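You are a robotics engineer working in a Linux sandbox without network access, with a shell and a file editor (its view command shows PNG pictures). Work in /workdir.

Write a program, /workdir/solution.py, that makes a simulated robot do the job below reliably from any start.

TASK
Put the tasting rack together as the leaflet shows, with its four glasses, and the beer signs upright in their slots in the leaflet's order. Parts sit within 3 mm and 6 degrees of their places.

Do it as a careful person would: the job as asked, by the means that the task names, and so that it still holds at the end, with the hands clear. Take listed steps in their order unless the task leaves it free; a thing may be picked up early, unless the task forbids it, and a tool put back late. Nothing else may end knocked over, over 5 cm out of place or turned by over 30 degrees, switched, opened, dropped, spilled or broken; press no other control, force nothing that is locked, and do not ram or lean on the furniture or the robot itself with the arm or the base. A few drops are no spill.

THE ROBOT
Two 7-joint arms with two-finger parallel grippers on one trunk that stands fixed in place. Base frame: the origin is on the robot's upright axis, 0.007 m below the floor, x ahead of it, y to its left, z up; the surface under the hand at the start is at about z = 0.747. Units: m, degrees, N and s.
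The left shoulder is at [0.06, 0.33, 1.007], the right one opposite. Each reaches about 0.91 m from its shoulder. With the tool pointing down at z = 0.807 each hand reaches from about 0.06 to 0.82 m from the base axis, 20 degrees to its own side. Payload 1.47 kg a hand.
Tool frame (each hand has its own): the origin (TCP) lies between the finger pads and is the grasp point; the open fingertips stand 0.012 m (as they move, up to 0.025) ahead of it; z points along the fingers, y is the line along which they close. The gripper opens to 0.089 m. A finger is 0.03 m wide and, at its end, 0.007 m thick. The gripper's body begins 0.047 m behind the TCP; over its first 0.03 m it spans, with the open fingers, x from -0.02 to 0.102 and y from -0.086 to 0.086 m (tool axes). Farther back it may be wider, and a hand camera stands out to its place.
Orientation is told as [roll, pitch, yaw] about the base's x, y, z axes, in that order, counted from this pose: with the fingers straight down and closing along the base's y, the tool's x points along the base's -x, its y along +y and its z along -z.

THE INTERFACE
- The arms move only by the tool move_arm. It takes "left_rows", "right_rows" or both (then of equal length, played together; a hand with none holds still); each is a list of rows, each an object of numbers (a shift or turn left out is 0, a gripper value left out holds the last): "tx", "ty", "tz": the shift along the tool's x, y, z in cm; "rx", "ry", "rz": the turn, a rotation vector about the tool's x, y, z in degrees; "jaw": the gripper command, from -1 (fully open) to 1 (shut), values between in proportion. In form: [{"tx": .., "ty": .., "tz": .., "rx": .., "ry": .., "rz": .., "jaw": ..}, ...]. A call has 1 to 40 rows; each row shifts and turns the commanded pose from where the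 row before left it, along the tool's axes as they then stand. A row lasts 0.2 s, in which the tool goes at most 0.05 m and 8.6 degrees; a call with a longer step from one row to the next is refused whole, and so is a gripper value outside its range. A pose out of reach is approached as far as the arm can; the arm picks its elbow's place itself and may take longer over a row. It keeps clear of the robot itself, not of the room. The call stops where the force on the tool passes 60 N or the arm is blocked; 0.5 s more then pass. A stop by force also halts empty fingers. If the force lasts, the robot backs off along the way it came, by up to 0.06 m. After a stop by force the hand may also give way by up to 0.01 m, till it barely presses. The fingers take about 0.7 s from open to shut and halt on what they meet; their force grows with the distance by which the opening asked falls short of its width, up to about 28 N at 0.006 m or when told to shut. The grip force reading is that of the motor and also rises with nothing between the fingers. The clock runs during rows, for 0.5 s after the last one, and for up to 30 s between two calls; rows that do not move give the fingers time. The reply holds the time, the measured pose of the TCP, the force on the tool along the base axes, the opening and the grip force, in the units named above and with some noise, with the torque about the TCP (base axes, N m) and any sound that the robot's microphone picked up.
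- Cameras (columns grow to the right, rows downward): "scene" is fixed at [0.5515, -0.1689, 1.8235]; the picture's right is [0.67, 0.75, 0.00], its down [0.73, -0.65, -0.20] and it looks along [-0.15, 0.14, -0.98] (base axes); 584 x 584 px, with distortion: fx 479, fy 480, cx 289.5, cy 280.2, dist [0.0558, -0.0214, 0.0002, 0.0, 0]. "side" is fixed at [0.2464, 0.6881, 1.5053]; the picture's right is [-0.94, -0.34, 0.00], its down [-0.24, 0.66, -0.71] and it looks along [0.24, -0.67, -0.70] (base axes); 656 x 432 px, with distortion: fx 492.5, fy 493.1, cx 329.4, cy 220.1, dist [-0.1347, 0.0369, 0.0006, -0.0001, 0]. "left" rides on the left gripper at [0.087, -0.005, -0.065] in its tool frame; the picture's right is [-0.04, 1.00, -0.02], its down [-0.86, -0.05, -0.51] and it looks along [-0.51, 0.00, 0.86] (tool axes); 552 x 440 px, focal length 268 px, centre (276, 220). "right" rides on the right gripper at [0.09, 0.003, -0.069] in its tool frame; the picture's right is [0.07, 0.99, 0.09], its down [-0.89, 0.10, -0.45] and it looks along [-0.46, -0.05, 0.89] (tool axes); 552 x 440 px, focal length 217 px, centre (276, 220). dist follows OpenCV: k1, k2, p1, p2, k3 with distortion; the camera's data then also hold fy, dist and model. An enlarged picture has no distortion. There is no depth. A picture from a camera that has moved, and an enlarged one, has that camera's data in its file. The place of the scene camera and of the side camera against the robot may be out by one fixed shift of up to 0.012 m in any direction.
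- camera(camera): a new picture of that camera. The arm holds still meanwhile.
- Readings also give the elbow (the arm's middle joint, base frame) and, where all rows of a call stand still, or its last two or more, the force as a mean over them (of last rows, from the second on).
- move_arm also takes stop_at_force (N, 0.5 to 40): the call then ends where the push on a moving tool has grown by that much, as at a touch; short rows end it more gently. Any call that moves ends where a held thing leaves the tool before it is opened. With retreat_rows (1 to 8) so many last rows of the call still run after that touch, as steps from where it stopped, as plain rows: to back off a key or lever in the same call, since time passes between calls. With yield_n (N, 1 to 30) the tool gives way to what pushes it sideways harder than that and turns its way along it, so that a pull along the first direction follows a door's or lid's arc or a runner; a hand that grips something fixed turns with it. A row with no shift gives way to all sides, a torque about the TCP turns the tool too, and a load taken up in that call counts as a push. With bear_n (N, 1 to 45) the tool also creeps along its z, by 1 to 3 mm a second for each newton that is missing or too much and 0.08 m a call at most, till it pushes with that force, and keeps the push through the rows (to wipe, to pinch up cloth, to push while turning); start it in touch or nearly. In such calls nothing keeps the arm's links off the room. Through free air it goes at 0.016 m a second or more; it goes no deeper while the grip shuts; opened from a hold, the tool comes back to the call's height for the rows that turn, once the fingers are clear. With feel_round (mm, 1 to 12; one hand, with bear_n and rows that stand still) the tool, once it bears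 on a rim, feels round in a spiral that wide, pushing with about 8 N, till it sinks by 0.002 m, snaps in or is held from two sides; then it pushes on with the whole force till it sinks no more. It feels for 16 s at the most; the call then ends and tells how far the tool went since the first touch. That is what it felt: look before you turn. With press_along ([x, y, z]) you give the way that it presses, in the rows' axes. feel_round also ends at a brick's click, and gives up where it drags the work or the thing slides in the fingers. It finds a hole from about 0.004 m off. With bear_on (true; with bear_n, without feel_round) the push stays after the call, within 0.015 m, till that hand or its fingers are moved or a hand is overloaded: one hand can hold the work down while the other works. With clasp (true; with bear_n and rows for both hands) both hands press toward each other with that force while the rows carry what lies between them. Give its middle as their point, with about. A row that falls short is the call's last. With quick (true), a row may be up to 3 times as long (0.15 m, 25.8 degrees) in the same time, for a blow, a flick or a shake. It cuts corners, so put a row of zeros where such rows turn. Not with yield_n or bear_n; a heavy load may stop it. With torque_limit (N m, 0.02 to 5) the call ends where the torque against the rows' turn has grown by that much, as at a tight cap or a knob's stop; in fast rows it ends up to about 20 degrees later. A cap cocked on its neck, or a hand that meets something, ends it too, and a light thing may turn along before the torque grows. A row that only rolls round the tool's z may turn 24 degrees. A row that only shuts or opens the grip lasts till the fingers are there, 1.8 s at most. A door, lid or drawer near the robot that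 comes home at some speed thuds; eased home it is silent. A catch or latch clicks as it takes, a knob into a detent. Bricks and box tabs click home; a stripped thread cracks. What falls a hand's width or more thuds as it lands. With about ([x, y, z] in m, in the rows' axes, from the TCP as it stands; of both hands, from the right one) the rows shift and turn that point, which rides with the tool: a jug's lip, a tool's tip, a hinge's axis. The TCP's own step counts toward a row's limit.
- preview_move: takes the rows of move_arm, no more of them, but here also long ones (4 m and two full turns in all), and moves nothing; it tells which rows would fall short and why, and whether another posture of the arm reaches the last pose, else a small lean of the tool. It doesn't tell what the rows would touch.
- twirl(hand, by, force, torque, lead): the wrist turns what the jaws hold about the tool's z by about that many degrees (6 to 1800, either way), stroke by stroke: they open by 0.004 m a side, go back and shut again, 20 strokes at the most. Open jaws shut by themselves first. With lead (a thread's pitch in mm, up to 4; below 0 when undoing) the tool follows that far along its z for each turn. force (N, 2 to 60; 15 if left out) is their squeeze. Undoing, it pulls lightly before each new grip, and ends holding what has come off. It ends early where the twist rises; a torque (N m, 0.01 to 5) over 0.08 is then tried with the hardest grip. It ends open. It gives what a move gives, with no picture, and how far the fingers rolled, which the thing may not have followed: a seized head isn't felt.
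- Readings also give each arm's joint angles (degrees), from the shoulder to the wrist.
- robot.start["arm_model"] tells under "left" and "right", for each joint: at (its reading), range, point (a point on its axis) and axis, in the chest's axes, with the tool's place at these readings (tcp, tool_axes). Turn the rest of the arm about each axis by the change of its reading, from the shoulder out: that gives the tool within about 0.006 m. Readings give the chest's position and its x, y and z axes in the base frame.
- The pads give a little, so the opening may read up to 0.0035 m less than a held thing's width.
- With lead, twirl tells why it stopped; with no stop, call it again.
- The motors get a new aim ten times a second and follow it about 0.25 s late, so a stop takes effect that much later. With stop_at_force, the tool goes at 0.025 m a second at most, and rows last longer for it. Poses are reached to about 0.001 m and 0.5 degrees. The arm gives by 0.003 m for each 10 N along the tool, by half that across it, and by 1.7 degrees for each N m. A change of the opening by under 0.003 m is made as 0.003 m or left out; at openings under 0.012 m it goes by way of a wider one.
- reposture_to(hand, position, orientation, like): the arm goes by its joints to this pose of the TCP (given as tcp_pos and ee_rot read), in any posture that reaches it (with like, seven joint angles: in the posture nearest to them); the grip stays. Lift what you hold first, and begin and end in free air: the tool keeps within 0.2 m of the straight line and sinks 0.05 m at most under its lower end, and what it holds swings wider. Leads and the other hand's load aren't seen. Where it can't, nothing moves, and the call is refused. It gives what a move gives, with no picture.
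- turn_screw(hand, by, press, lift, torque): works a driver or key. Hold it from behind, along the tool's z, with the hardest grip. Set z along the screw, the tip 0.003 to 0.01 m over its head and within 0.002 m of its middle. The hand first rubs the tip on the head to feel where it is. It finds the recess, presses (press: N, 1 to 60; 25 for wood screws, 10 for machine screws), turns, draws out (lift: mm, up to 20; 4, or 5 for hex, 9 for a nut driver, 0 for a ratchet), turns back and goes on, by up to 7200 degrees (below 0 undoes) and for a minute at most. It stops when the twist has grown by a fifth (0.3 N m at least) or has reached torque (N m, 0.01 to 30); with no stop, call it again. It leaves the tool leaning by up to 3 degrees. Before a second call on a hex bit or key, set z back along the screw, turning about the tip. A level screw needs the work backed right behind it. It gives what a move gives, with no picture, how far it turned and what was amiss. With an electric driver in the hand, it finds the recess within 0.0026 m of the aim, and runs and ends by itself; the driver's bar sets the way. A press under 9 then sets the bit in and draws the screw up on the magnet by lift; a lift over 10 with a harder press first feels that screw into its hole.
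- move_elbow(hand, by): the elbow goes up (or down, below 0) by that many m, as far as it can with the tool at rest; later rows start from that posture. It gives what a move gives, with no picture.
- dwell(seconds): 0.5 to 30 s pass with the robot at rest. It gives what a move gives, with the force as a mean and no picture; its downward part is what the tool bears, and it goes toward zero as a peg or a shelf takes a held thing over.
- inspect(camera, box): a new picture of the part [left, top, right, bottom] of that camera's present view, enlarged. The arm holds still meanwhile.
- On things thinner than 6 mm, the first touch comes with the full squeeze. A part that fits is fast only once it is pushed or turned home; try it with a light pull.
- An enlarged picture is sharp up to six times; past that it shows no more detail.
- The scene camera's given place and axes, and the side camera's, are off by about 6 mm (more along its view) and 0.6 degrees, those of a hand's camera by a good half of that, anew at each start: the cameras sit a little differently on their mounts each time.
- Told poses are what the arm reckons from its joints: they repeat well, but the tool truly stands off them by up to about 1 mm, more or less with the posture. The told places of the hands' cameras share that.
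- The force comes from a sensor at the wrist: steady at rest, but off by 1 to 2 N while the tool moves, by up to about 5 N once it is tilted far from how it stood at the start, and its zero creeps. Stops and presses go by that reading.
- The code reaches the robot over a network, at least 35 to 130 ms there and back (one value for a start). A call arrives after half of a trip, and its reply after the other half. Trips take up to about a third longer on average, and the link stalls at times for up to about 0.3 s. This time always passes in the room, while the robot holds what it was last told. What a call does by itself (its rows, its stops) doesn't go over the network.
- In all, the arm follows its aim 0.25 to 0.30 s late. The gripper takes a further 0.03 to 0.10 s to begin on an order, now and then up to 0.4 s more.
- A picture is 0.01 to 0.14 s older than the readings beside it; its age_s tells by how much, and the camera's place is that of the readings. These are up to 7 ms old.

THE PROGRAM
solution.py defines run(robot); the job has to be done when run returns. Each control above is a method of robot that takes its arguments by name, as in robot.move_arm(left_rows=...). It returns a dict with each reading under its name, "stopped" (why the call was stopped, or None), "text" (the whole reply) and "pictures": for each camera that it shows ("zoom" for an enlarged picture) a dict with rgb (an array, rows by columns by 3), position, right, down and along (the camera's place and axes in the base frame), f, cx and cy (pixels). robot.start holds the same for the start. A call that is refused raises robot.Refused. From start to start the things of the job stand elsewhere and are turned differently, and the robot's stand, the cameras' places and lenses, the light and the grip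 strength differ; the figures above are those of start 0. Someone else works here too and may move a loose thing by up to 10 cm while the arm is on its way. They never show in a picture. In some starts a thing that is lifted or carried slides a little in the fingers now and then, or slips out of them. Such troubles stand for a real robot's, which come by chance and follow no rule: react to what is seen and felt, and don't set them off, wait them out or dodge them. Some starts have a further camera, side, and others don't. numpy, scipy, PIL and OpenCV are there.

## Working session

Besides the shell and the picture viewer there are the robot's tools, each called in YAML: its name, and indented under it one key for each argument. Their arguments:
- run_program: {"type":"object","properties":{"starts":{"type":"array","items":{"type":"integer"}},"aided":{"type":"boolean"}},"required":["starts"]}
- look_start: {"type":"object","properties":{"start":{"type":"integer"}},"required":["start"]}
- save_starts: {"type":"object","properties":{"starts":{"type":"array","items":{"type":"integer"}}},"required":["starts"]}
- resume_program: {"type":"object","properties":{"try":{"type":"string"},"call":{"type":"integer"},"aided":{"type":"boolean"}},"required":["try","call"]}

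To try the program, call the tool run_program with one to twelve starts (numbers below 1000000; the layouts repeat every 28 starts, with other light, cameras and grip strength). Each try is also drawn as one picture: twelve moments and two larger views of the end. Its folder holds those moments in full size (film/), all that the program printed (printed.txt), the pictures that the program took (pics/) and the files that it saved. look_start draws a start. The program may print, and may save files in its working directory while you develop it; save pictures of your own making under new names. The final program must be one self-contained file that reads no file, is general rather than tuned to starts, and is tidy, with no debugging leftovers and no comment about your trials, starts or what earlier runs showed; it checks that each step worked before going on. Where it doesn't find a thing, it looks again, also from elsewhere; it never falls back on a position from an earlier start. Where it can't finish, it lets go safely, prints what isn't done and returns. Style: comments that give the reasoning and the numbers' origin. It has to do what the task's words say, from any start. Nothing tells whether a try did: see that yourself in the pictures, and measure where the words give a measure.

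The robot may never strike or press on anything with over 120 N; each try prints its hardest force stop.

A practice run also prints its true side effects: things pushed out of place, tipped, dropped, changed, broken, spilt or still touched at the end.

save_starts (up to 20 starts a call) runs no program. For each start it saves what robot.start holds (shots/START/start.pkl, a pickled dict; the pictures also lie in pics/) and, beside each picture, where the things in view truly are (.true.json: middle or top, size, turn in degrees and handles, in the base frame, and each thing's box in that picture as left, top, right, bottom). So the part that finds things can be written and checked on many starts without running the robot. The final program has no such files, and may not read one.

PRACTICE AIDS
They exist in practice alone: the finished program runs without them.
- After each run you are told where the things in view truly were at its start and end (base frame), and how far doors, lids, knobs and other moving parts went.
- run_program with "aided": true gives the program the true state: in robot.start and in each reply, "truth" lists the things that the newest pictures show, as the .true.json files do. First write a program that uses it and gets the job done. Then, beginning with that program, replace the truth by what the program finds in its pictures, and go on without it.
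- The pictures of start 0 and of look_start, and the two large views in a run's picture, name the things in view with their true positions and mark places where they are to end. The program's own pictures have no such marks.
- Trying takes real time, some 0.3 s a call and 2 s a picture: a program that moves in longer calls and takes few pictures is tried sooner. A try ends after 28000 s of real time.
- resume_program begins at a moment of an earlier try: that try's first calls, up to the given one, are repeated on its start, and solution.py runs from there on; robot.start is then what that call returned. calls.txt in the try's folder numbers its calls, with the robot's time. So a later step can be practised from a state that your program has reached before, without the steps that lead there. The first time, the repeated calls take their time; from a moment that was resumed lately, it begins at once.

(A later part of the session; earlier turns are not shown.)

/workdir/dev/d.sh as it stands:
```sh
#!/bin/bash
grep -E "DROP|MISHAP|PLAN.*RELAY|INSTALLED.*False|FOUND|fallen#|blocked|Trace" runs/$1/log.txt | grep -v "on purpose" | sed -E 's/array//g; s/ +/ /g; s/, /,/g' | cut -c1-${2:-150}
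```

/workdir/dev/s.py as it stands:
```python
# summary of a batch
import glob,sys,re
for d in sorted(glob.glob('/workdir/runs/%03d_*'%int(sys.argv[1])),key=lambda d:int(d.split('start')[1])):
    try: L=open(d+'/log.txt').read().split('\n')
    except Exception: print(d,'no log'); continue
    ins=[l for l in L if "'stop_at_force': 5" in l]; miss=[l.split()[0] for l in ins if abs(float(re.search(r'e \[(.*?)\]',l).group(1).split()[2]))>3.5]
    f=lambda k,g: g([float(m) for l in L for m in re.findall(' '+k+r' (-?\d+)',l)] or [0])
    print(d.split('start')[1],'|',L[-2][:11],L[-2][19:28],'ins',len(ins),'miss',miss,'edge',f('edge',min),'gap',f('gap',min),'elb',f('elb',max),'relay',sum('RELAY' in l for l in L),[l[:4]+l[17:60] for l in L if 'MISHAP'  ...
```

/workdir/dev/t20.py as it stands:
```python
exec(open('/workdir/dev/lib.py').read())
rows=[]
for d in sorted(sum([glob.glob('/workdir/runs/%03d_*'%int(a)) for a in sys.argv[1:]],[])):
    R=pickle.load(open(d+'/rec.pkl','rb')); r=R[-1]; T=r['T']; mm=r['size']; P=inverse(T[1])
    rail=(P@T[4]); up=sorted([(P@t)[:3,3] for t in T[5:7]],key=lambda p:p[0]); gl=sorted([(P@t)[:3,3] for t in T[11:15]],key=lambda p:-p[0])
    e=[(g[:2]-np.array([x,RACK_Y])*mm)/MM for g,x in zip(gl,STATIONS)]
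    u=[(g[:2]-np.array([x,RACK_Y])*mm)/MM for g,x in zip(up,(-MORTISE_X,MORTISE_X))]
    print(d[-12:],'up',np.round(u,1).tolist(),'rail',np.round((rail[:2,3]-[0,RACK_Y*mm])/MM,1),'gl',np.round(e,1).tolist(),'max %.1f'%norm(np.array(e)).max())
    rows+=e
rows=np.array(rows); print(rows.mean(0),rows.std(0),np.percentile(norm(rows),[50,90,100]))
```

run_program:
  starts: [87,88,89,90,91,92,93,94,95,96,125,106]
  aided: true

```text
start 87: the program ran to its end; ended at 459 s after 256 calls; force stops 0; side effects: none; picture: runs/030_start87/film.png
truly, at the start (base frame, m): tasting paddle middle [0.512, 0.086, 0.751], turned -100.0 degrees; rack upright middle [0.509, -0.377, 0.782], turned 100.0 degrees; rack upright middle [0.615, -0.359, 0.782], turned 100.0 degrees; glass rail middle [0.643, 0.06, 0.76], turned 82.0 degrees; tasting glass middle [0.47, 0.426, 0.79], turned -142.0 degrees; tasting glass middle [0.666, 0.393, 0.79], turned -121.0 degrees; tasting glass middle [0.799, 0.213, 0.79], turned 56.0 degrees; tasting glass middle [0.866, 0.368, 0.79], turned -154.0 degrees; yellow beer sign middle [0.63, -0.27, 0.773], turned 100.0 degrees; green beer sign middle [0.465, -0.298, 0.773], turned 100.0 degrees; red beer sign middle [0.52, -0.288, 0.773], turned -80.0 degrees; black beer sign middle [0.575, -0.279, 0.773], turned -80.0 degrees; slotted block middle [0.554, -0.321, 0.751], turned -80.0 degrees; wooden rest middle [0.654, 0.043, 0.747], turned -87.0 degrees; rack leaflet middle [0.861, -0.075, 0.885], turned -96.0 degrees
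truly, at the end (base frame, m): tasting paddle middle [0.512, 0.087, 0.751], turned -99.0 degrees; rack upright middle [0.566, 0.28, 0.782], turned -99.0 degrees; rack upright middle [0.515, -0.028, 0.782], turned 81.0 degrees; glass rail middle [0.54, 0.126, 0.81], turned 81.0 degrees; tasting glass middle [0.558, 0.23, 0.81], turned -152.0 degrees; tasting glass middle [0.535, 0.091, 0.81], turned -130.0 degrees; tasting glass middle [0.546, 0.162, 0.81], turned 107.0 degrees; tasting glass middle [0.524, 0.021, 0.81], turned -134.0 degrees; yellow beer sign middle [0.498, 0.241, 0.773], turned -99.0 degrees; green beer sign middle [0.486, 0.171, 0.773], turned 80.0 degrees; red beer sign middle [0.475, 0.101, 0.773], turned -99.0 degrees; black beer sign middle [0.464, 0.032, 0.773], turned -99.0 degrees; wooden rest middle [0.654, 0.043, 0.747], turned -87.0 degrees; rack leaflet middle [0.861, -0.075, 0.885], turned -96.0 degrees; slotted block middle [0.554, -0.321, 0.751], turned -81.0 degrees
The rack is complete.
OK brgy u[(0.3), (0.3)] r[(0.5)] s[(0.8), (0.7), (1.3), (1.0)] g[(1.3), (0.9), (1.5), (1.0)]

start 88: the program ran to its end; ended at 483 s after 249 calls; force stops 0; side effects: none; picture: runs/030_start88/film.png
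truly, at the start (base frame, m): tasting paddle middle [0.5, 0.117, 0.755], turned -97.0 degrees; rack upright middle [0.426, -0.241, 0.784], turned 97.0 degrees; rack upright middle [0.523, -0.229, 0.784], turned 97.0 degrees; glass rail middle [0.666, -0.028, 0.765], turned 80.0 degrees; tasting glass middle [0.78, 0.4, 0.791], turned 33.0 degrees; tasting glass middle [0.421, 0.302, 0.791], turned 148.0 degrees; tasting glass middle [0.628, 0.244, 0.791], turned 103.0 degrees; tasting glass middle [0.649, 0.429, 0.791], turned 104.0 degrees; red beer sign middle [0.49, -0.155, 0.776], turned -83.0 degrees; green beer sign middle [0.541, -0.149, 0.776], turned -83.0 degrees; yellow beer sign middle [0.44, -0.161, 0.776], turned 97.0 degrees; black beer sign middle [0.39, -0.167, 0.776], turned 97.0 degrees; slotted block middle [0.469, -0.192, 0.755], turned -83.0 degrees; wooden rest middle [0.666, -0.028, 0.753], turned -100.0 degrees
truly, at the end (base frame, m): tasting paddle middle [0.501, 0.118, 0.755], turned -97.0 degrees; rack upright middle [0.542, 0.295, 0.784], turned 83.0 degrees; rack upright middle [0.507, 0.013, 0.784], turned 83.0 degrees; glass rail middle [0.525, 0.154, 0.809], turned 83.0 degrees; tasting glass middle [0.521, 0.122, 0.809], turned 114.0 degrees; tasting glass middle [0.53, 0.186, 0.809], turned 141.0 degrees; tasting glass middle [0.513, 0.059, 0.809], turned 96.0 degrees; tasting glass middle [0.536, 0.249, 0.809], turned 98.0 degrees; red beer sign middle [0.482, 0.256, 0.776], turned -97.0 degrees; green beer sign middle [0.474, 0.193, 0.776], turned -97.0 degrees; yellow beer sign middle [0.466, 0.129, 0.776], turned 83.0 degrees; black beer sign middle [0.459, 0.065, 0.776], turned 83.0 degrees; slotted block middle [0.47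, -0.192, 0.755], turned -83.0 degrees; wooden rest middle [0.667, -0.028, 0.753], turned -100.0 degrees; rack leaflet middle [0.853, 0.016, 0.871], turned -93.0 degrees
The rack is complete.
OK bygr u[(0.4), (0.4)] r[(0.6)] s[(0.5), (0.7), (0.8), (0.6)] g[(0.7), (0.6), (1.6), (0.7)]

start 89: the program ran to its end; ended at 446 s after 248 calls; force stops 0; side effects: none; picture: runs/030_start89/film.png
truly, at the start (base frame, m): tasting paddle middle [0.463, -0.012, 0.743], turned -75.0 degrees; rack upright middle [0.584, -0.352, 0.772], turned 94.0 degrees; rack upright middle [0.682, -0.345, 0.772], turned 94.0 degrees; glass rail middle [0.649, -0.009, 0.749], turned 90.0 degrees; tasting glass middle [0.609, 0.29, 0.78], turned -39.0 degrees; tasting glass middle [0.293, 0.408, 0.78], turned -24.0 degrees; tasting glass middle [0.315, 0.226, 0.78], turned 78.0 degrees; tasting glass middle [0.469, 0.392, 0.78], turned -146.0 degrees; red beer sign middle [0.704, -0.265, 0.764], turned 94.0 degrees; green beer sign middle [0.602, -0.272, 0.764], turned -86.0 degrees; yellow beer sign middle [0.551, -0.275, 0.764], turned -86.0 degrees; black beer sign middle [0.653, -0.269, 0.764], turned 94.0 degrees; wooden rest middle [0.62, 0.018, 0.74], turned -87.0 degrees; slotted block middle [0.63, -0.305, 0.743], turned -86.0 degrees; rack leaflet middle [0.803, 0.132, 0.861], turned -85.0 degrees
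truly, at the end (base frame, m): tasting paddle middle [0.463, -0.011, 0.743], turned -74.0 degrees; rack upright middle [0.433, 0.17, 0.772], turned 106.0 degrees; rack upright middle [0.51, -0.106, 0.772], turned 106.0 degrees; glass rail middle [0.471, 0.032, 0.797], turned 106.0 degrees; tasting glass middle [0.497, -0.063, 0.797], turned -54.0 degrees; tasting glass middle [0.446, 0.126, 0.797], turned 21.0 degrees; tasting glass middle [0.463, 0.063, 0.797], turned 63.0 degrees; tasting glass middle [0.481, 0.0, 0.797], turned -160.0 degrees; red beer sign middle [0.392, 0.111, 0.764], turned 106.0 degrees; green beer sign middle [0.41, 0.048, 0.764], turned -74.0 degrees; yellow beer sign middle [0.427, -0.014, 0.764], turned -74.0 degrees; black beer sign middle [0.445, -0.077, 0.764], turned 106.0 degrees; wooden rest middle [0.618, 0.017, 0.74], turned -87.0 degrees; rack leaflet middle [0.803, 0.132, 0.861], turned -85.0 degrees; slotted block middle [0.63, -0.305, 0.743], turned -86.0 degrees
The rack is complete.
OK bygr u[(0.3), (0.3)] r[(0.9)] s[(0.9), (0.5), (0.5), (0.8)] g[(1.7), (1.2), (0.2), (0.8)]

start 90: the program ran to its end; ended at 493 s after 256 calls; force stops 0; side effects: none; picture: runs/030_start90/film.png
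truly, at the start (base frame, m): tasting paddle middle [0.452, 0.122, 0.759], turned -89.0 degrees; rack upright middle [0.5, -0.246, 0.79], turned 64.0 degrees; rack upright middle [0.596, -0.289, 0.79], turned 66.0 degrees; glass rail middle [0.589, 0.151, 0.768], turned 106.0 degrees; tasting glass middle [0.392, 0.538, 0.798], turned 3.0 degrees; tasting glass middle [0.603, 0.387, 0.798], turned -52.0 degrees; tasting glass middle [0.503, 0.419, 0.798], turned -95.0 degrees; tasting glass middle [0.318, 0.338, 0.798], turned -77.0 degrees; red beer sign middle [0.507, -0.157, 0.781], turned 66.0 degrees; green beer sign middle [0.657, -0.223, 0.781], turned 66.0 degrees; yellow beer sign middle [0.557, -0.179, 0.781], turned -114.0 degrees; black beer sign middle [0.607, -0.201, 0.781], turned -114.0 degrees; slotted block middle [0.567, -0.224, 0.759], turned -114.0 degrees; wooden rest middle [0.597, 0.134, 0.756], turned -91.0 degrees
truly, at the end (base frame, m): tasting paddle middle [0.453, 0.123, 0.759], turned -89.0 degrees; rack upright middle [0.471, 0.319, 0.79], turned 91.0 degrees; rack upright middle [0.475, 0.012, 0.79], turned 90.0 degrees; glass rail middle [0.473, 0.165, 0.817], turned 91.0 degrees; tasting glass middle [0.473, 0.269, 0.817], turned 4.0 degrees; tasting glass middle [0.475, 0.061, 0.817], turned -51.0 degrees; tasting glass middle [0.474, 0.129, 0.817], turned -94.0 degrees; tasting glass middle [0.473, 0.2, 0.817], turned -137.0 degrees; red beer sign middle [0.413, 0.269, 0.781], turned 91.0 degrees; green beer sign middle [0.414, 0.2, 0.781], turned 90.0 degrees; yellow beer sign middle [0.415, 0.13, 0.781], turned -89.0 degrees; black beer sign middle [0.416, 0.061, 0.781], turned -89.0 degrees; wooden rest middle [0.598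, 0.134, 0.756], turned -91.0 degrees; slotted block middle [0.567, -0.224, 0.759], turned -114.0 degrees; rack leaflet middle [0.815, 0.159, 0.891], turned -94.0 degrees
The rack is complete.
OK bygr u[(0.5), (0.5)] r[(1.3)] s[(1.0), (0.8), (0.9), (0.7)] g[(0.8), (1.9), (0.6), (1.6)]

start 91: the program ran to its end; ended at 489 s after 254 calls; force stops 0; side effects: none; picture: runs/030_start91/film.png
truly, at the start (base frame, m): tasting paddle middle [0.486, 0.153, 0.744], turned -79.0 degrees; rack upright middle [0.446, -0.232, 0.773], turned 103.0 degrees; rack upright middle [0.543, -0.21, 0.773], turned 103.0 degrees; glass rail middle [0.64, 0.19, 0.753], turned -84.0 degrees; tasting glass middle [0.435, 0.652, 0.782], turned -107.0 degrees; tasting glass middle [0.546, 0.526, 0.782], turned -176.0 degrees; tasting glass middle [0.373, 0.159, 0.782], turned -157.0 degrees; tasting glass middle [0.437, 0.411, 0.782], turned 35.0 degrees; red beer sign middle [0.451, -0.149, 0.765], turned 103.0 degrees; green beer sign middle [0.401, -0.161, 0.765], turned 103.0 degrees; yellow beer sign middle [0.553, -0.126, 0.765], turned -77.0 degrees; black beer sign middle [0.502, -0.138, 0.765], turned -77.0 degrees; slotted block middle [0.484, -0.178, 0.744], turned -77.0 degrees; wooden rest middle [0.651, 0.192, 0.741], turned -83.0 degrees
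truly, at the end (base frame, m): tasting paddle middle [0.486, 0.153, 0.744], turned -79.0 degrees; rack upright middle [0.472, 0.339, 0.773], turned -79.0 degrees; rack upright middle [0.526, 0.053, 0.773], turned 100.0 degrees; glass rail middle [0.499, 0.196, 0.799], turned -79.0 degrees; tasting glass middle [0.481, 0.293, 0.8], turned -96.0 degrees; tasting glass middle [0.493, 0.227, 0.8], turned -165.0 degrees; tasting glass middle [0.518, 0.098, 0.8], turned -146.0 degrees; tasting glass middle [0.505, 0.163, 0.8], turned 46.0 degrees; red beer sign middle [0.426, 0.283, 0.765], turned 101.0 degrees; green beer sign middle [0.437, 0.218, 0.765], turned 101.0 degrees; yellow beer sign middle [0.45, 0.153, 0.765], turned -79.0 degrees; black beer sign middle [0.462, 0.089, 0.765], turned -79.0 degrees; rack leaflet middle [0.827, 0.133, 0.868], turned -82.0 degrees; wooden rest middle [0.652, 0.192, 0.741], turned -83.0 degrees; slotted block middle [0.485, -0.178, 0.744], turned -77.0 degrees
The rack is complete.
OK bygr u[(0.4), (0.4)] r[(0.6)] s[(0.7), (0.4), (1.1), (0.3)] g[(1.6), (1.4), (1.8), (1.2)]

start 92: the program ran to its end; ended at 510 s after 296 calls; force stops 0; side effects: none; picture: runs/030_start92/film.png
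truly, at the start (base frame, m): tasting paddle middle [0.409, -0.033, 0.743], turned -84.0 degrees; rack upright middle [0.348, -0.466, 0.772], turned 110.0 degrees; rack upright middle [0.442, -0.431, 0.772], turned 110.0 degrees; glass rail middle [0.656, -0.203, 0.749], turned -79.0 degrees; tasting glass middle [0.432, 0.317, 0.781], turned 89.0 degrees; tasting glass middle [0.555, 0.243, 0.781], turned 21.0 degrees; tasting glass middle [0.607, 0.351, 0.781], turned 21.0 degrees; tasting glass middle [0.709, 0.165, 0.781], turned -105.0 degrees; red beer sign middle [0.343, -0.382, 0.764], turned 110.0 degrees; green beer sign middle [0.392, -0.364, 0.764], turned -70.0 degrees; yellow beer sign middle [0.294, -0.4, 0.764], turned -70.0 degrees; black beer sign middle [0.441, -0.347, 0.764], turned 110.0 degrees; slotted block middle [0.38, -0.406, 0.743], turned -70.0 degrees; wooden rest middle [0.619, -0.142, 0.741], turned -100.0 degrees
truly, at the end (base frame, m): tasting paddle middle [0.411, -0.032, 0.743], turned -85.0 degrees; rack upright middle [0.413, 0.156, 0.772], turned 95.0 degrees; rack upright middle [0.44, -0.135, 0.772], turned 95.0 degrees; glass rail middle [0.427, 0.01, 0.798], turned -85.0 degrees; tasting glass middle [0.424, 0.041, 0.799], turned 34.0 degrees; tasting glass middle [0.431, -0.024, 0.799], turned 23.0 degrees; tasting glass middle [0.419, 0.108, 0.799], turned 26.0 degrees; tasting glass middle [0.437, -0.09, 0.799], turned -94.0 degrees; red beer sign middle [0.362, 0.103, 0.764], turned -84.0 degrees; green beer sign middle [0.368, 0.038, 0.764], turned -85.0 degrees; yellow beer sign middle [0.375, -0.029, 0.764], turned -85.0 degrees; black beer sign middle [0.381, -0.094, 0.764], turned 95.0 degrees; wooden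 rest middle [0.619, -0.142, 0.741], turned -100.0 degrees; rack leaflet middle [0.85, -0.125, 0.871], turned -95.0 degrees; slotted block middle [0.381, -0.406, 0.743], turned -70.0 degrees
Looking again: the sign slipped out of the fingers.
Looking again: the glass is not where it should be.
The rack is complete.
OK bygr u[(0.4), (0.4)] r[(1.0)] s[(1.3), (1.9), (0.3), (0.9)] g[(2.6), (2.5), (2.7), (2.2)]

start 93: the program ran to its end; ended at 760 s after 389 calls; force stops 0; side effects: none; picture: runs/030_start93/film.png
truly, at the start (base frame, m): tasting paddle middle [0.549, 0.047, 0.743], turned -83.0 degrees; rack upright middle [0.62, -0.327, 0.774], turned 99.0 degrees; rack upright middle [0.726, -0.311, 0.774], turned 99.0 degrees; glass rail middle [0.67, 0.066, 0.753], turned 93.0 degrees; tasting glass middle [0.537, 0.319, 0.783], turned 138.0 degrees; tasting glass middle [0.612, 0.372, 0.783], turned -149.0 degrees; tasting glass middle [0.406, 0.198, 0.783], turned 89.0 degrees; tasting glass middle [0.416, 0.345, 0.783], turned 126.0 degrees; red beer sign middle [0.632, -0.239, 0.766], turned 99.0 degrees; green beer sign middle [0.687, -0.23, 0.766], turned 99.0 degrees; yellow beer sign middle [0.743, -0.221, 0.766], turned 99.0 degrees; black beer sign middle [0.577, -0.247, 0.766], turned 99.0 degrees
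truly, at the end (base frame, m): tasting paddle middle [0.549, 0.047, 0.743], turned -83.0 degrees; rack upright middle [0.547, 0.247, 0.774], turned 96.0 degrees; rack upright middle [0.583, -0.064, 0.774], turned 96.0 degrees; glass rail middle [0.565, 0.092, 0.802], turned 97.0 degrees; tasting glass middle [0.553, 0.199, 0.802], turned 144.0 degrees; tasting glass middle [0.578, -0.014, 0.802], turned -139.0 degrees; tasting glass middle [0.57, 0.056, 0.802], turned 95.0 degrees; tasting glass middle [0.562, 0.127, 0.802], turned 135.0 degrees; red beer sign middle [0.493, 0.19, 0.766], turned -84.0 degrees; green beer sign middle [0.502, 0.121, 0.766], turned 97.0 degrees; yellow beer sign middle [0.51, 0.049, 0.766], turned 97.0 degrees; black beer sign middle [0.518, -0.021, 0.766], turned 97.0 degrees; wooden rest middle [0.686, 0.076, 0.74], turned -77.0 degrees; slotted block middle [0.666, -0.271, 0.743], turned -81.0 degrees; rack leaflet middle [0.883, 0.194, 0.87], turned -92.0 degrees
Looking again: the sign did not come up.
Looking again: the sign slipped out of the fingers.
The rack is complete.
OK bygr u[(1.1), (1.1)] r[(1.3)] s[(0.5), (0.7), (1.4), (0.4)] g[(0.9), (1.0), (1.2), (1.8)]

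start 94: the program ran to its end; ended at 478 s after 246 calls; force stops 0; side effects: none; picture: runs/030_start94/film.png
truly, at the start (base frame, m): tasting paddle middle [0.514, 0.052, 0.743], turned -97.0 degrees; rack upright middle [0.397, -0.368, 0.774], turned 103.0 degrees; rack upright middle [0.5, -0.345, 0.774], turned 103.0 degrees; glass rail middle [0.653, 0.079, 0.753], turned 73.0 degrees; tasting glass middle [0.373, 0.165, 0.782], turned -114.0 degrees; tasting glass middle [0.474, 0.435, 0.782], turned 102.0 degrees; tasting glass middle [0.556, 0.348, 0.782], turned 66.0 degrees; tasting glass middle [0.674, 0.38, 0.782], turned -180.0 degrees; red beer sign middle [0.51, -0.256, 0.765], turned 103.0 degrees; green beer sign middle [0.35, -0.293, 0.765], turned 103.0 degrees; yellow beer sign middle [0.457, -0.268, 0.765], turned 103.0 degrees; black beer sign middle [0.403, -0.28, 0.765], turned 103.0 degrees; wooden rest middle [0.655, 0.064, 0.74], turned -94.0 degrees; slotted block middle [0.438, -0.31, 0.743], turned -77.0 degrees
truly, at the end (base frame, m): tasting paddle middle [0.514, 0.052, 0.743], turned -97.0 degrees; rack upright middle [0.559, 0.244, 0.774], turned -97.0 degrees; rack upright middle [0.522, -0.06, 0.774], turned 82.0 degrees; glass rail middle [0.54, 0.092, 0.801], turned 83.0 degrees; tasting glass middle [0.527, -0.012, 0.801], turned -122.0 degrees; tasting glass middle [0.545, 0.125, 0.801], turned 94.0 degrees; tasting glass middle [0.553, 0.194, 0.801], turned 59.0 degrees; tasting glass middle [0.535, 0.056, 0.801], turned 173.0 degrees; red beer sign middle [0.495, 0.202, 0.765], turned 83.0 degrees; green beer sign middle [0.486, 0.134, 0.765], turned 83.0 degrees; yellow beer sign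 middle [0.478, 0.065, 0.765], turned 83.0 degrees; black beer sign middle [0.469, -0.004, 0.765], turned 83.0 degrees; wooden rest middle [0.655, 0.064, 0.74], turned -94.0 degrees; rack leaflet middle [0.816, -0.02, 0.871], turned -100.0 degrees; slotted block middle [0.438, -0.31, 0.743], turned -77.0 degrees
The rack is complete.
OK bygr u[(0.5), (0.5)] r[(1.0)] s[(1.1), (0.7), (1.1), (0.6)] g[(1.6), (2.2), (1.3), (0.8)]

start 95: the program ran to its end; ended at 518 s after 302 calls; force stops 0; side effects: none; picture: runs/030_start95/film.png
truly, at the start (base frame, m): tasting paddle middle [0.544, 0.017, 0.753], turned -103.0 degrees; rack upright middle [0.536, -0.321, 0.781], turned -96.0 degrees; rack upright middle [0.629, -0.333, 0.781], turned 82.0 degrees; glass rail middle [0.715, 0.045, 0.762], turned 61.0 degrees; tasting glass middle [0.749, 0.264, 0.788], turned 130.0 degrees; tasting glass middle [0.547, 0.347, 0.788], turned -112.0 degrees; tasting glass middle [0.46, 0.227, 0.788], turned 25.0 degrees; tasting glass middle [0.65, 0.394, 0.788], turned 5.0 degrees; red beer sign middle [0.616, -0.256, 0.773], turned -98.0 degrees; green beer sign middle [0.52, -0.243, 0.773], turned 82.0 degrees; yellow beer sign middle [0.568, -0.249, 0.773], turned 82.0 degrees; black beer sign middle [0.665, -0.262, 0.773], turned -98.0 degrees; slotted block middle [0.588, -0.285, 0.753], turned -98.0 degrees; wooden rest middle [0.691, 0.036, 0.751], turned -104.0 degrees
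truly, at the end (base frame, m): tasting paddle middle [0.544, 0.017, 0.753], turned -103.0 degrees; rack upright middle [0.603, 0.182, 0.781], turned -103.0 degrees; rack upright middle [0.54, -0.084, 0.781], turned 77.0 degrees; glass rail middle [0.571, 0.049, 0.805], turned 77.0 degrees; tasting glass middle [0.565, 0.019, 0.805], turned 56.0 degrees; tasting glass middle [0.594, 0.139, 0.805], turned -126.0 degrees; tasting glass middle [0.55, -0.041, 0.805], turned 17.0 degrees; tasting glass middle [0.579, 0.08, 0.805], turned -8.0 degrees; red beer sign middle [0.542, 0.152, 0.773], turned -104.0 degrees; green beer sign middle [0.528, 0.091, 0.773], turned 76.0 degrees; yellow beer sign middle [0.513, 0.031, 0.773], turned 76.0 degrees; black beer sign middle [0.499, -0.028, 0.773], turned -104.0 degrees; wooden rest middle [0.691, 0.037, 0.751], turned -104.0 degrees; slotted block middle [0.588, -0.285, 0.753], turned -98.0 degrees; rack leaflet middle [0.923, 0.045, 0.886], turned -96.0 degrees
Looking again: the upright slipped out of the fingers.
Looking again: the glass is not where it should be.
The rack is complete.
OK bygr u[(0.6), (0.6)] r[(0.7)] s[(1.0), (0.7), (0.3), (1.2)] g[(0.3), (0.6), (1.1), (1.2)]

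start 96: the program ran to its end; ended at 524 s after 289 calls; force stops 0; side effects: none; picture: runs/030_start96/film.png
truly, at the start (base frame, m): tasting paddle middle [0.31, 0.119, 0.74], turned 84.0 degrees; rack upright middle [0.354, -0.365, 0.772], turned 64.0 degrees; rack upright middle [0.451, -0.412, 0.772], turned -117.0 degrees; glass rail middle [0.539, -0.023, 0.747], turned 70.0 degrees; tasting glass middle [0.456, 0.221, 0.78], turned 26.0 degrees; tasting glass middle [0.656, 0.403, 0.78], turned -105.0 degrees; tasting glass middle [0.554, 0.283, 0.78], turned 10.0 degrees; tasting glass middle [0.471, 0.352, 0.78], turned -100.0 degrees; red beer sign middle [0.364, -0.274, 0.763], turned 64.0 degrees; green beer sign middle [0.465, -0.323, 0.763], turned -116.0 degrees; yellow beer sign middle [0.516, -0.347, 0.763], turned -116.0 degrees; black beer sign middle [0.414, -0.298, 0.763], turned 64.0 degrees; wooden rest middle [0.564, 0.045, 0.736], turned -91.0 degrees; slotted block middle [0.423, -0.345, 0.74], turned -116.0 degrees; rack leaflet middle [0.731, -0.08, 0.857], turned -95.0 degrees
truly, at the end (base frame, m): tasting paddle middle [0.311, 0.119, 0.74], turned 84.0 degrees; rack upright middle [0.268, -0.078, 0.772], turned 83.0 degrees; rack upright middle [0.303, 0.236, 0.772], turned -96.0 degrees; glass rail middle [0.285, 0.079, 0.8], turned 84.0 degrees; tasting glass middle [0.297, 0.184, 0.8], turned 20.0 degrees; tasting glass middle [0.29, 0.114, 0.8], turned -111.0 degrees; tasting glass middle [0.272, -0.028, 0.8], turned 3.0 degrees; tasting glass middle [0.281, 0.043, 0.8], turned -102.0 degrees; red beer sign middle [0.333, -0.034, 0.763], turned 84.0 degrees; green beer sign middle [0.341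, 0.037, 0.763], turned -97.0 degrees; yellow beer sign middle [0.349, 0.108, 0.763], turned -96.0 degrees; black beer sign middle [0.357, 0.178, 0.763], turned 84.0 degrees; wooden rest middle [0.564, 0.045, 0.736], turned -91.0 degrees; slotted block middle [0.423, -0.345, 0.74], turned -116.0 degrees; rack leaflet middle [0.731, -0.08, 0.857], turned -95.0 degrees
Looking again: the upright slipped out of the fingers.
The rack is complete.
OK bygr u[(0.3), (0.3)] r[(0.6)] s[(0.7), (0.5), (0.6), (0.7)] g[(1.4), (0.8), (0.9), (1.9)]

start 125: the program ran to its end; ended at 624 s after 330 calls; force stops 0; side effects: none; picture: runs/030_start125/film.png
truly, at the start (base frame, m): tasting paddle middle [0.496, 0.166, 0.739], turned -91.0 degrees; rack upright middle [0.428, -0.222, 0.768], turned 93.0 degrees; rack upright middle [0.528, -0.217, 0.768], turned 93.0 degrees; glass rail middle [0.721, 0.096, 0.736], turned -86.0 degrees; tasting glass middle [0.385, 0.344, 0.776], turned 59.0 degrees; tasting glass middle [0.362, 0.479, 0.776], turned 118.0 degrees; tasting glass middle [0.574, 0.534, 0.776], turned -94.0 degrees; tasting glass middle [0.58, 0.46, 0.776], turned 147.0 degrees; red beer sign middle [0.395, -0.144, 0.76], turned -87.0 degrees; green beer sign middle [0.447, -0.141, 0.76], turned 93.0 degrees; yellow beer sign middle [0.499, -0.138, 0.76], turned 93.0 degrees; black beer sign middle [0.551, -0.135, 0.76], turned -87.0 degrees; slotted block middle [0.475, -0.174, 0.739], turned -87.0 degrees; wooden rest middle [0.643, 0.192, 0.737], turned 94.0 degrees
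truly, at the end (base frame, m): tasting paddle middle [0.496, 0.166, 0.739], turned -91.0 degrees; rack upright middle [0.52, 0.352, 0.768], turned 89.0 degrees; rack upright middle [0.514, 0.06, 0.768], turned 89.0 degrees; glass rail middle [0.517, 0.206, 0.794], turned -91.0 degrees; tasting glass middle [0.516, 0.107, 0.795], turned 58.0 degrees; tasting glass middle [0.519, 0.238, 0.795], turned 117.0 degrees; tasting glass middle [0.519, 0.304, 0.795], turned -95.0 degrees; tasting glass middle [0.517, 0.172, 0.795], turned 142.0 degrees; red beer sign middle [0.463, 0.306, 0.76], turned -91.0 degrees; green beer sign middle [0.462, 0.241, 0.76], turned -91.0 degrees; yellow beer sign middle [0.461, 0.175, 0.76], turned 89.0 degrees; black beer sign middle [0.46, 0.108, 0.76], turned -91.0 degrees; wooden rest middle [0.643, 0.192, 0.737], turned 94.0 degrees; slotted block middle [0.475, -0.174, 0.739], turned -87.0 degrees; rack leaflet middle [0.873, 0.221, 0.867], turned -89.0 degrees
Looking again: the sign slipped out of the fingers.
Looking again: the sign slipped out of the fingers.
Looking again: the sign slipped out of the fingers.
The rack is complete.
OK bygr u[(0.5), (0.5)] r[(0.6)] s[(0.9), (0.9), (0.9), (0.2)] g[(1.6), (1.7), (2.0), (1.4)]

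start 106: the program ran to its end; ended at 438 s after 245 calls; force stops 0; side effects: none; picture: runs/030_start106/film.png
truly, at the start (base frame, m): tasting paddle middle [0.402, 0.115, 0.744], turned 110.0 degrees; rack upright middle [0.53, -0.291, 0.774], turned 99.0 degrees; rack upright middle [0.633, -0.276, 0.774], turned 99.0 degrees; glass rail middle [0.541, 0.167, 0.752], turned 106.0 degrees; tasting glass middle [0.394, 0.56, 0.783], turned 147.0 degrees; tasting glass middle [0.47, 0.443, 0.783], turned -72.0 degrees; tasting glass middle [0.328, 0.41, 0.783], turned -44.0 degrees; tasting glass middle [0.63, 0.428, 0.783], turned 170.0 degrees; red beer sign middle [0.649, -0.189, 0.766], turned 99.0 degrees; green beer sign middle [0.596, -0.197, 0.766], turned 99.0 degrees; yellow beer sign middle [0.542, -0.205, 0.766], turned -82.0 degrees; black beer sign middle [0.488, -0.213, 0.766], turned -81.0 degrees; wooden rest middle [0.562, 0.165, 0.74], turned -66.0 degrees; slotted block middle [0.574, -0.237, 0.744], turned -81.0 degrees
truly, at the end (base frame, m): tasting paddle middle [0.403, 0.115, 0.744], turned 110.0 degrees; rack upright middle [0.451, -0.073, 0.774], turned 110.0 degrees; rack upright middle [0.345, 0.212, 0.774], turned 110.0 degrees; glass rail middle [0.398, 0.069, 0.801], turned 110.0 degrees; tasting glass middle [0.434, -0.029, 0.802], turned 138.0 degrees; tasting glass middle [0.362, 0.165, 0.802], turned -82.0 degrees; tasting glass middle [0.386, 0.102, 0.802], turned -83.0 degrees; tasting glass middle [0.411, 0.037, 0.802], turned 160.0 degrees; red beer sign middle [0.488, -0.007, 0.766], turned 110.0 degrees; green beer sign middle [0.465, 0.057, 0.766], turned 111.0 degrees; yellow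 beer sign middle [0.441, 0.122, 0.766], turned -70.0 degrees; black beer sign middle [0.417, 0.186, 0.766], turned -69.0 degrees; wooden rest middle [0.562, 0.165, 0.74], turned -66.0 degrees; slotted block middle [0.574, -0.237, 0.744], turned -81.0 degrees; rack leaflet middle [0.834, 0.076, 0.868], turned -88.0 degrees
The rack is complete.
OK bygr u[(0.6), (0.6)] r[(0.9)] s[(1.0), (0.5), (0.7), (0.9)] g[(1.8), (1.1), (1.4), (1.9)]
```

```bash
cd /workdir && ls && ls src dev && wc -l src/* && cat dev/build.sh && python3 dev/s.py 30
```

```text
__pycache__
bak
dev
pics
runs
shots
solution.py
src
start0
dev:
balls.py
base.py
build.sh
d.sh
dbg.py
dims.py
drop.py
ed.py
ik.py
l.sh
leaflets.pkl
lib.py
m.png
m2.png
mont.py
rect.py
s.py
summ.py
t1.py
t10.py
t11.py
t12.py
t13.py
t14.py
t15.py
t16.py
t17.py
t18.py
t19.py
t2.py
t20.py
t21.py
t22.py
t3.py
t4.py
t5.py
t6.py
t7.py
t8.py
t9.py
top.py
unused.py
v.py
v.sh
x1.py
x2.py
x3.py

src:
a_geom.py
b_shapes.py
c_fit.py
d_body.py
e_find.py
f_arm.py
g_rig.py
h_move.py
i_parts.py
j_survey.py
k_plan.py
l_job.py
   102 src/a_geom.py
   204 src/b_shapes.py
   306 src/c_fit.py
   112 src/d_body.py
   360 src/e_find.py
   169 src/f_arm.py
    53 src/g_rig.py
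   189 src/h_move.py
   212 src/i_parts.py
   414 src/j_survey.py
   115 src/k_plan.py
   297 src/l_job.py
  2533 total
#!/bin/bash
# usage: dev/build.sh [extra files appended]
cd /workdir; cat src/[a-z]_*.py "$@" > solution.py; python3 -m py_compile solution.py && wc -l solution.py
87 |  253   458  OK brgy u ins 12 miss ['71'] edge 53.0 gap 42.0 elb 47.0 relay 0 []
88 |  246   482  OK bygr u ins 11 miss [] edge 56.0 gap 38.0 elb 58.0 relay 0 []
89 |  245   445  OK bygr u ins 11 miss [] edge 42.0 gap 32.0 elb 51.0 relay 0 []
90 |  253   492  OK bygr u ins 11 miss [] edge 54.0 gap 33.0 elb 84.0 relay 0 []
91 |  251   488  OK bygr u ins 11 miss [] edge 43.0 gap 27.0 elb 72.0 relay 0 []
92 |  293   510  OK bygr u ins 11 miss [] edge 54.0 gap 35.0 elb 50.0 relay 0 [' 161 the sign slipped out of the fingers', ' 242 the glass is not where it should be']
93 |  386   759  OK bygr u ins 14 miss ['72', '322'] edge 22.0 gap 32.0 elb 150.0 relay 2 [' 115 the sign did not come up', ' 138 the sign slipped out of the fingers']
94 |  243   477  OK bygr u ins 11 miss [] edge 44.0 gap 37.0 elb 54.0 relay 0 []
95 |  299   517  OK bygr u ins 12 miss ['179'] edge 17.0 gap 41.0 elb 71.0 relay 0 ['  50 the upright slipped out of the fingers', ' 229 the glass is not where it should be']
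96 |  286   523  OK bygr u ins 12 miss ['180'] edge 34.0 gap 34.0 elb 103.0 relay 0 ['  62 the upright slipped out of the fingers']
106 |  242   437  OK bygr u ins 11 miss [] edge 65.0 gap 31.0 elb 23.0 relay 0 []
125 |  327   624  OK bygr u ins 12 miss ['69'] edge 49.0 gap 33.0 elb 46.0 relay 0 [' 113 the sign slipped out of the fingers', ' 154 the sign slipped out of the fingers', ' 186 the sign slipped out of the fingers']
```

```bash
cd /workdir && dev/d.sh 030_start92; dev/d.sh 030_start93; dev/d.sh 030_start125; python3 dev/t20.py 30 | tail -20; python3 dev/t21.py 30 | tail -20
```

```text
 38 66 FOUND rail [ 0.657 -0.204 0.756] [0. 0.1 1. ] [ 0.1 -0.8 1.3]
 161 278 MISHAP the sign slipped out of the fingers
 173 296 fallen#55 0.14
 180 300 FOUND sign [ 0.442 -0.347 0.753] [-0. 0. 1.] [-0.4 -0.8 1.1]
 242 421 MISHAP the glass is not where it should be
 250 425 fallen#79 0.14
 252 425 FOUND glass [0.34 0.354 0.734] [0. 0. 1.] [-0.1 0.7 -1.2]
 38 73 FOUND rail [0.67 0.066 0.761] [0. 0. 1.] [-0.1 0.4 1.4]
 115 215 MISHAP the sign did not come up
 130 235 FOUND sign [ 0.633 -0.238 0.754] [0. 0. 1.] [0.8 0. 0.7]
 138 257 MISHAP the sign slipped out of the fingers
 155 277 fallen#44 0.14
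 183 328 fallen#51 0.26
 191 340 FOUND sign [0.359 0.129 0.737] [ 0. -1. 0.] [-0.6 0.1 0.7]
 195 343 PLAN sign 18.30 left w45 (270,72,90) [ 7. -24. 13.] from [0.334 0.137 0.737] to [0.507 0.427 0.738] None RELAY
 209 399 PLAN sign 9.29 left w50 (90,-45,0) [ -0. -23. 29.] from [0.507 0.427 0.737] to [0.51 0.05 0.754] paddle RELAY
 34 72 FOUND rail [0.72 0.096 0.743] [ 0. -0. 1.] [-0.7 0.4 0.7]
 113 217 MISHAP the sign slipped out of the fingers
 127 235 FOUND sign [ 0.394 -0.144 0.748] [ 0. -0. 1.] [-0.6 -0.2 0.2]
 154 292 MISHAP the sign slipped out of the fingers
 167 310 fallen#50 0.14
 174 318 FOUND sign [0.359 0.178 0.733] [0. 1. 0.] [-0.2 -0.6 -0.4]
 186 356 MISHAP the sign slipped out of the fingers
 195 366 FOUND sign [0.356 0.203 0.733] [ 0. 1. -0.] [-1.5 1.2 0.3]
030_start106 up [[0.3, -0.2], [-0.2, -0.2]] rail [ 0.1 -0.8] gl [[-0.7, -0.6], [-0.2, -1.0], [-0.7, -0.7], [-1.1, 0.0]] max 1.1
030_start125 up [[-0.3, 0.3], [-0.1, -0.5]] rail [0.3 0.1] gl [[-0.8, -0.1], [0.4, 1.0], [0.6, 0.7], [0.6, 0.3]] max 1.1
/030_start87 up [[-0.1, 0.0], [0.2, 0.1]] rail [ 0.1 -0.1] gl [[-0.1, 1.4], [0.6, 0.1], [-0.8, -0.4], [0.1, 0.8]] max 1.4
/030_start88 up [[-0.7, 0.3], [0.3, -0.3]] rail [-0.5  0.2] gl [[0.2, 0.0], [-0.2, -0.4], [-0.1, 0.9], [0.9, 0.4]] max 1.0
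/030_start89 up [[-0.2, -0.2], [-0.1, 0.4]] rail [-0.5  0.3] gl [[0.7, -1.1], [0.5, 0.6], [0.3, 0.1], [-0.5, 0.8]] max 1.3
/030_start90 up [[-0.4, -0.0], [0.3, -0.3]] rail [ 0.  -0.4] gl [[0.3, 0.2], [0.7, 0.1], [0.2, 0.5], [1.0, 0.8]] max 1.3
/030_start91 up [[-0.2, 0.3], [-0.0, 0.0]] rail [-0.3  0.7] gl [[0.7, 0.9], [0.9, 0.5], [0.8, 0.2], [0.1, 0.8]] max 1.1
/030_start92 up [[-0.5, 0.3], [0.0, -0.0]] rail [-0.2  0.5] gl [[1.1, 0.2], [0.6, 0.5], [-0.1, 1.2], [0.6, 1.0]] max 1.2
/030_start93 up [[-0.0, 0.2], [0.1, -0.2]] rail [0.6 0.2] gl [[0.7, 0.8], [0.7, 0.7], [0.5, 0.9], [-1.4, 0.0]] max 1.4
/030_start94 up [[-0.3, 0.1], [0.2, -0.1]] rail [-0.7  0.3] gl [[0.5, 0.5], [0.4, 0.1], [0.2, 0.2], [0.4, -0.1]] max 0.7
/030_start95 up [[-0.6, -0.1], [0.3, 0.2]] rail [-0.1 -0.1] gl [[0.7, -0.3], [-0.2, 1.1], [0.2, 0.4], [0.5, 0.6]] max 1.1
/030_start96 up [[0.0, -0.1], [0.4, -0.3]] rail [ 1.2 -0.5] gl [[-0.9, -0.9], [0.1, -1.1], [-0.4, -0.4], [-0.2, 0.4]] max 1.3
[0.1728 0.2639] [0.5796 0.6104] [0.9093 1.21   1.4344]
reckoned-hole  measured-hole  terr(aim)  terr(final)
[ 0.37 -0.29  0.19 -0.57  0.08 -0.    0.06  0.04 -0.14  0.14]
[0.6  0.74 0.61 0.72 0.45 0.58 0.67 0.48 0.54 0.69] 48
```

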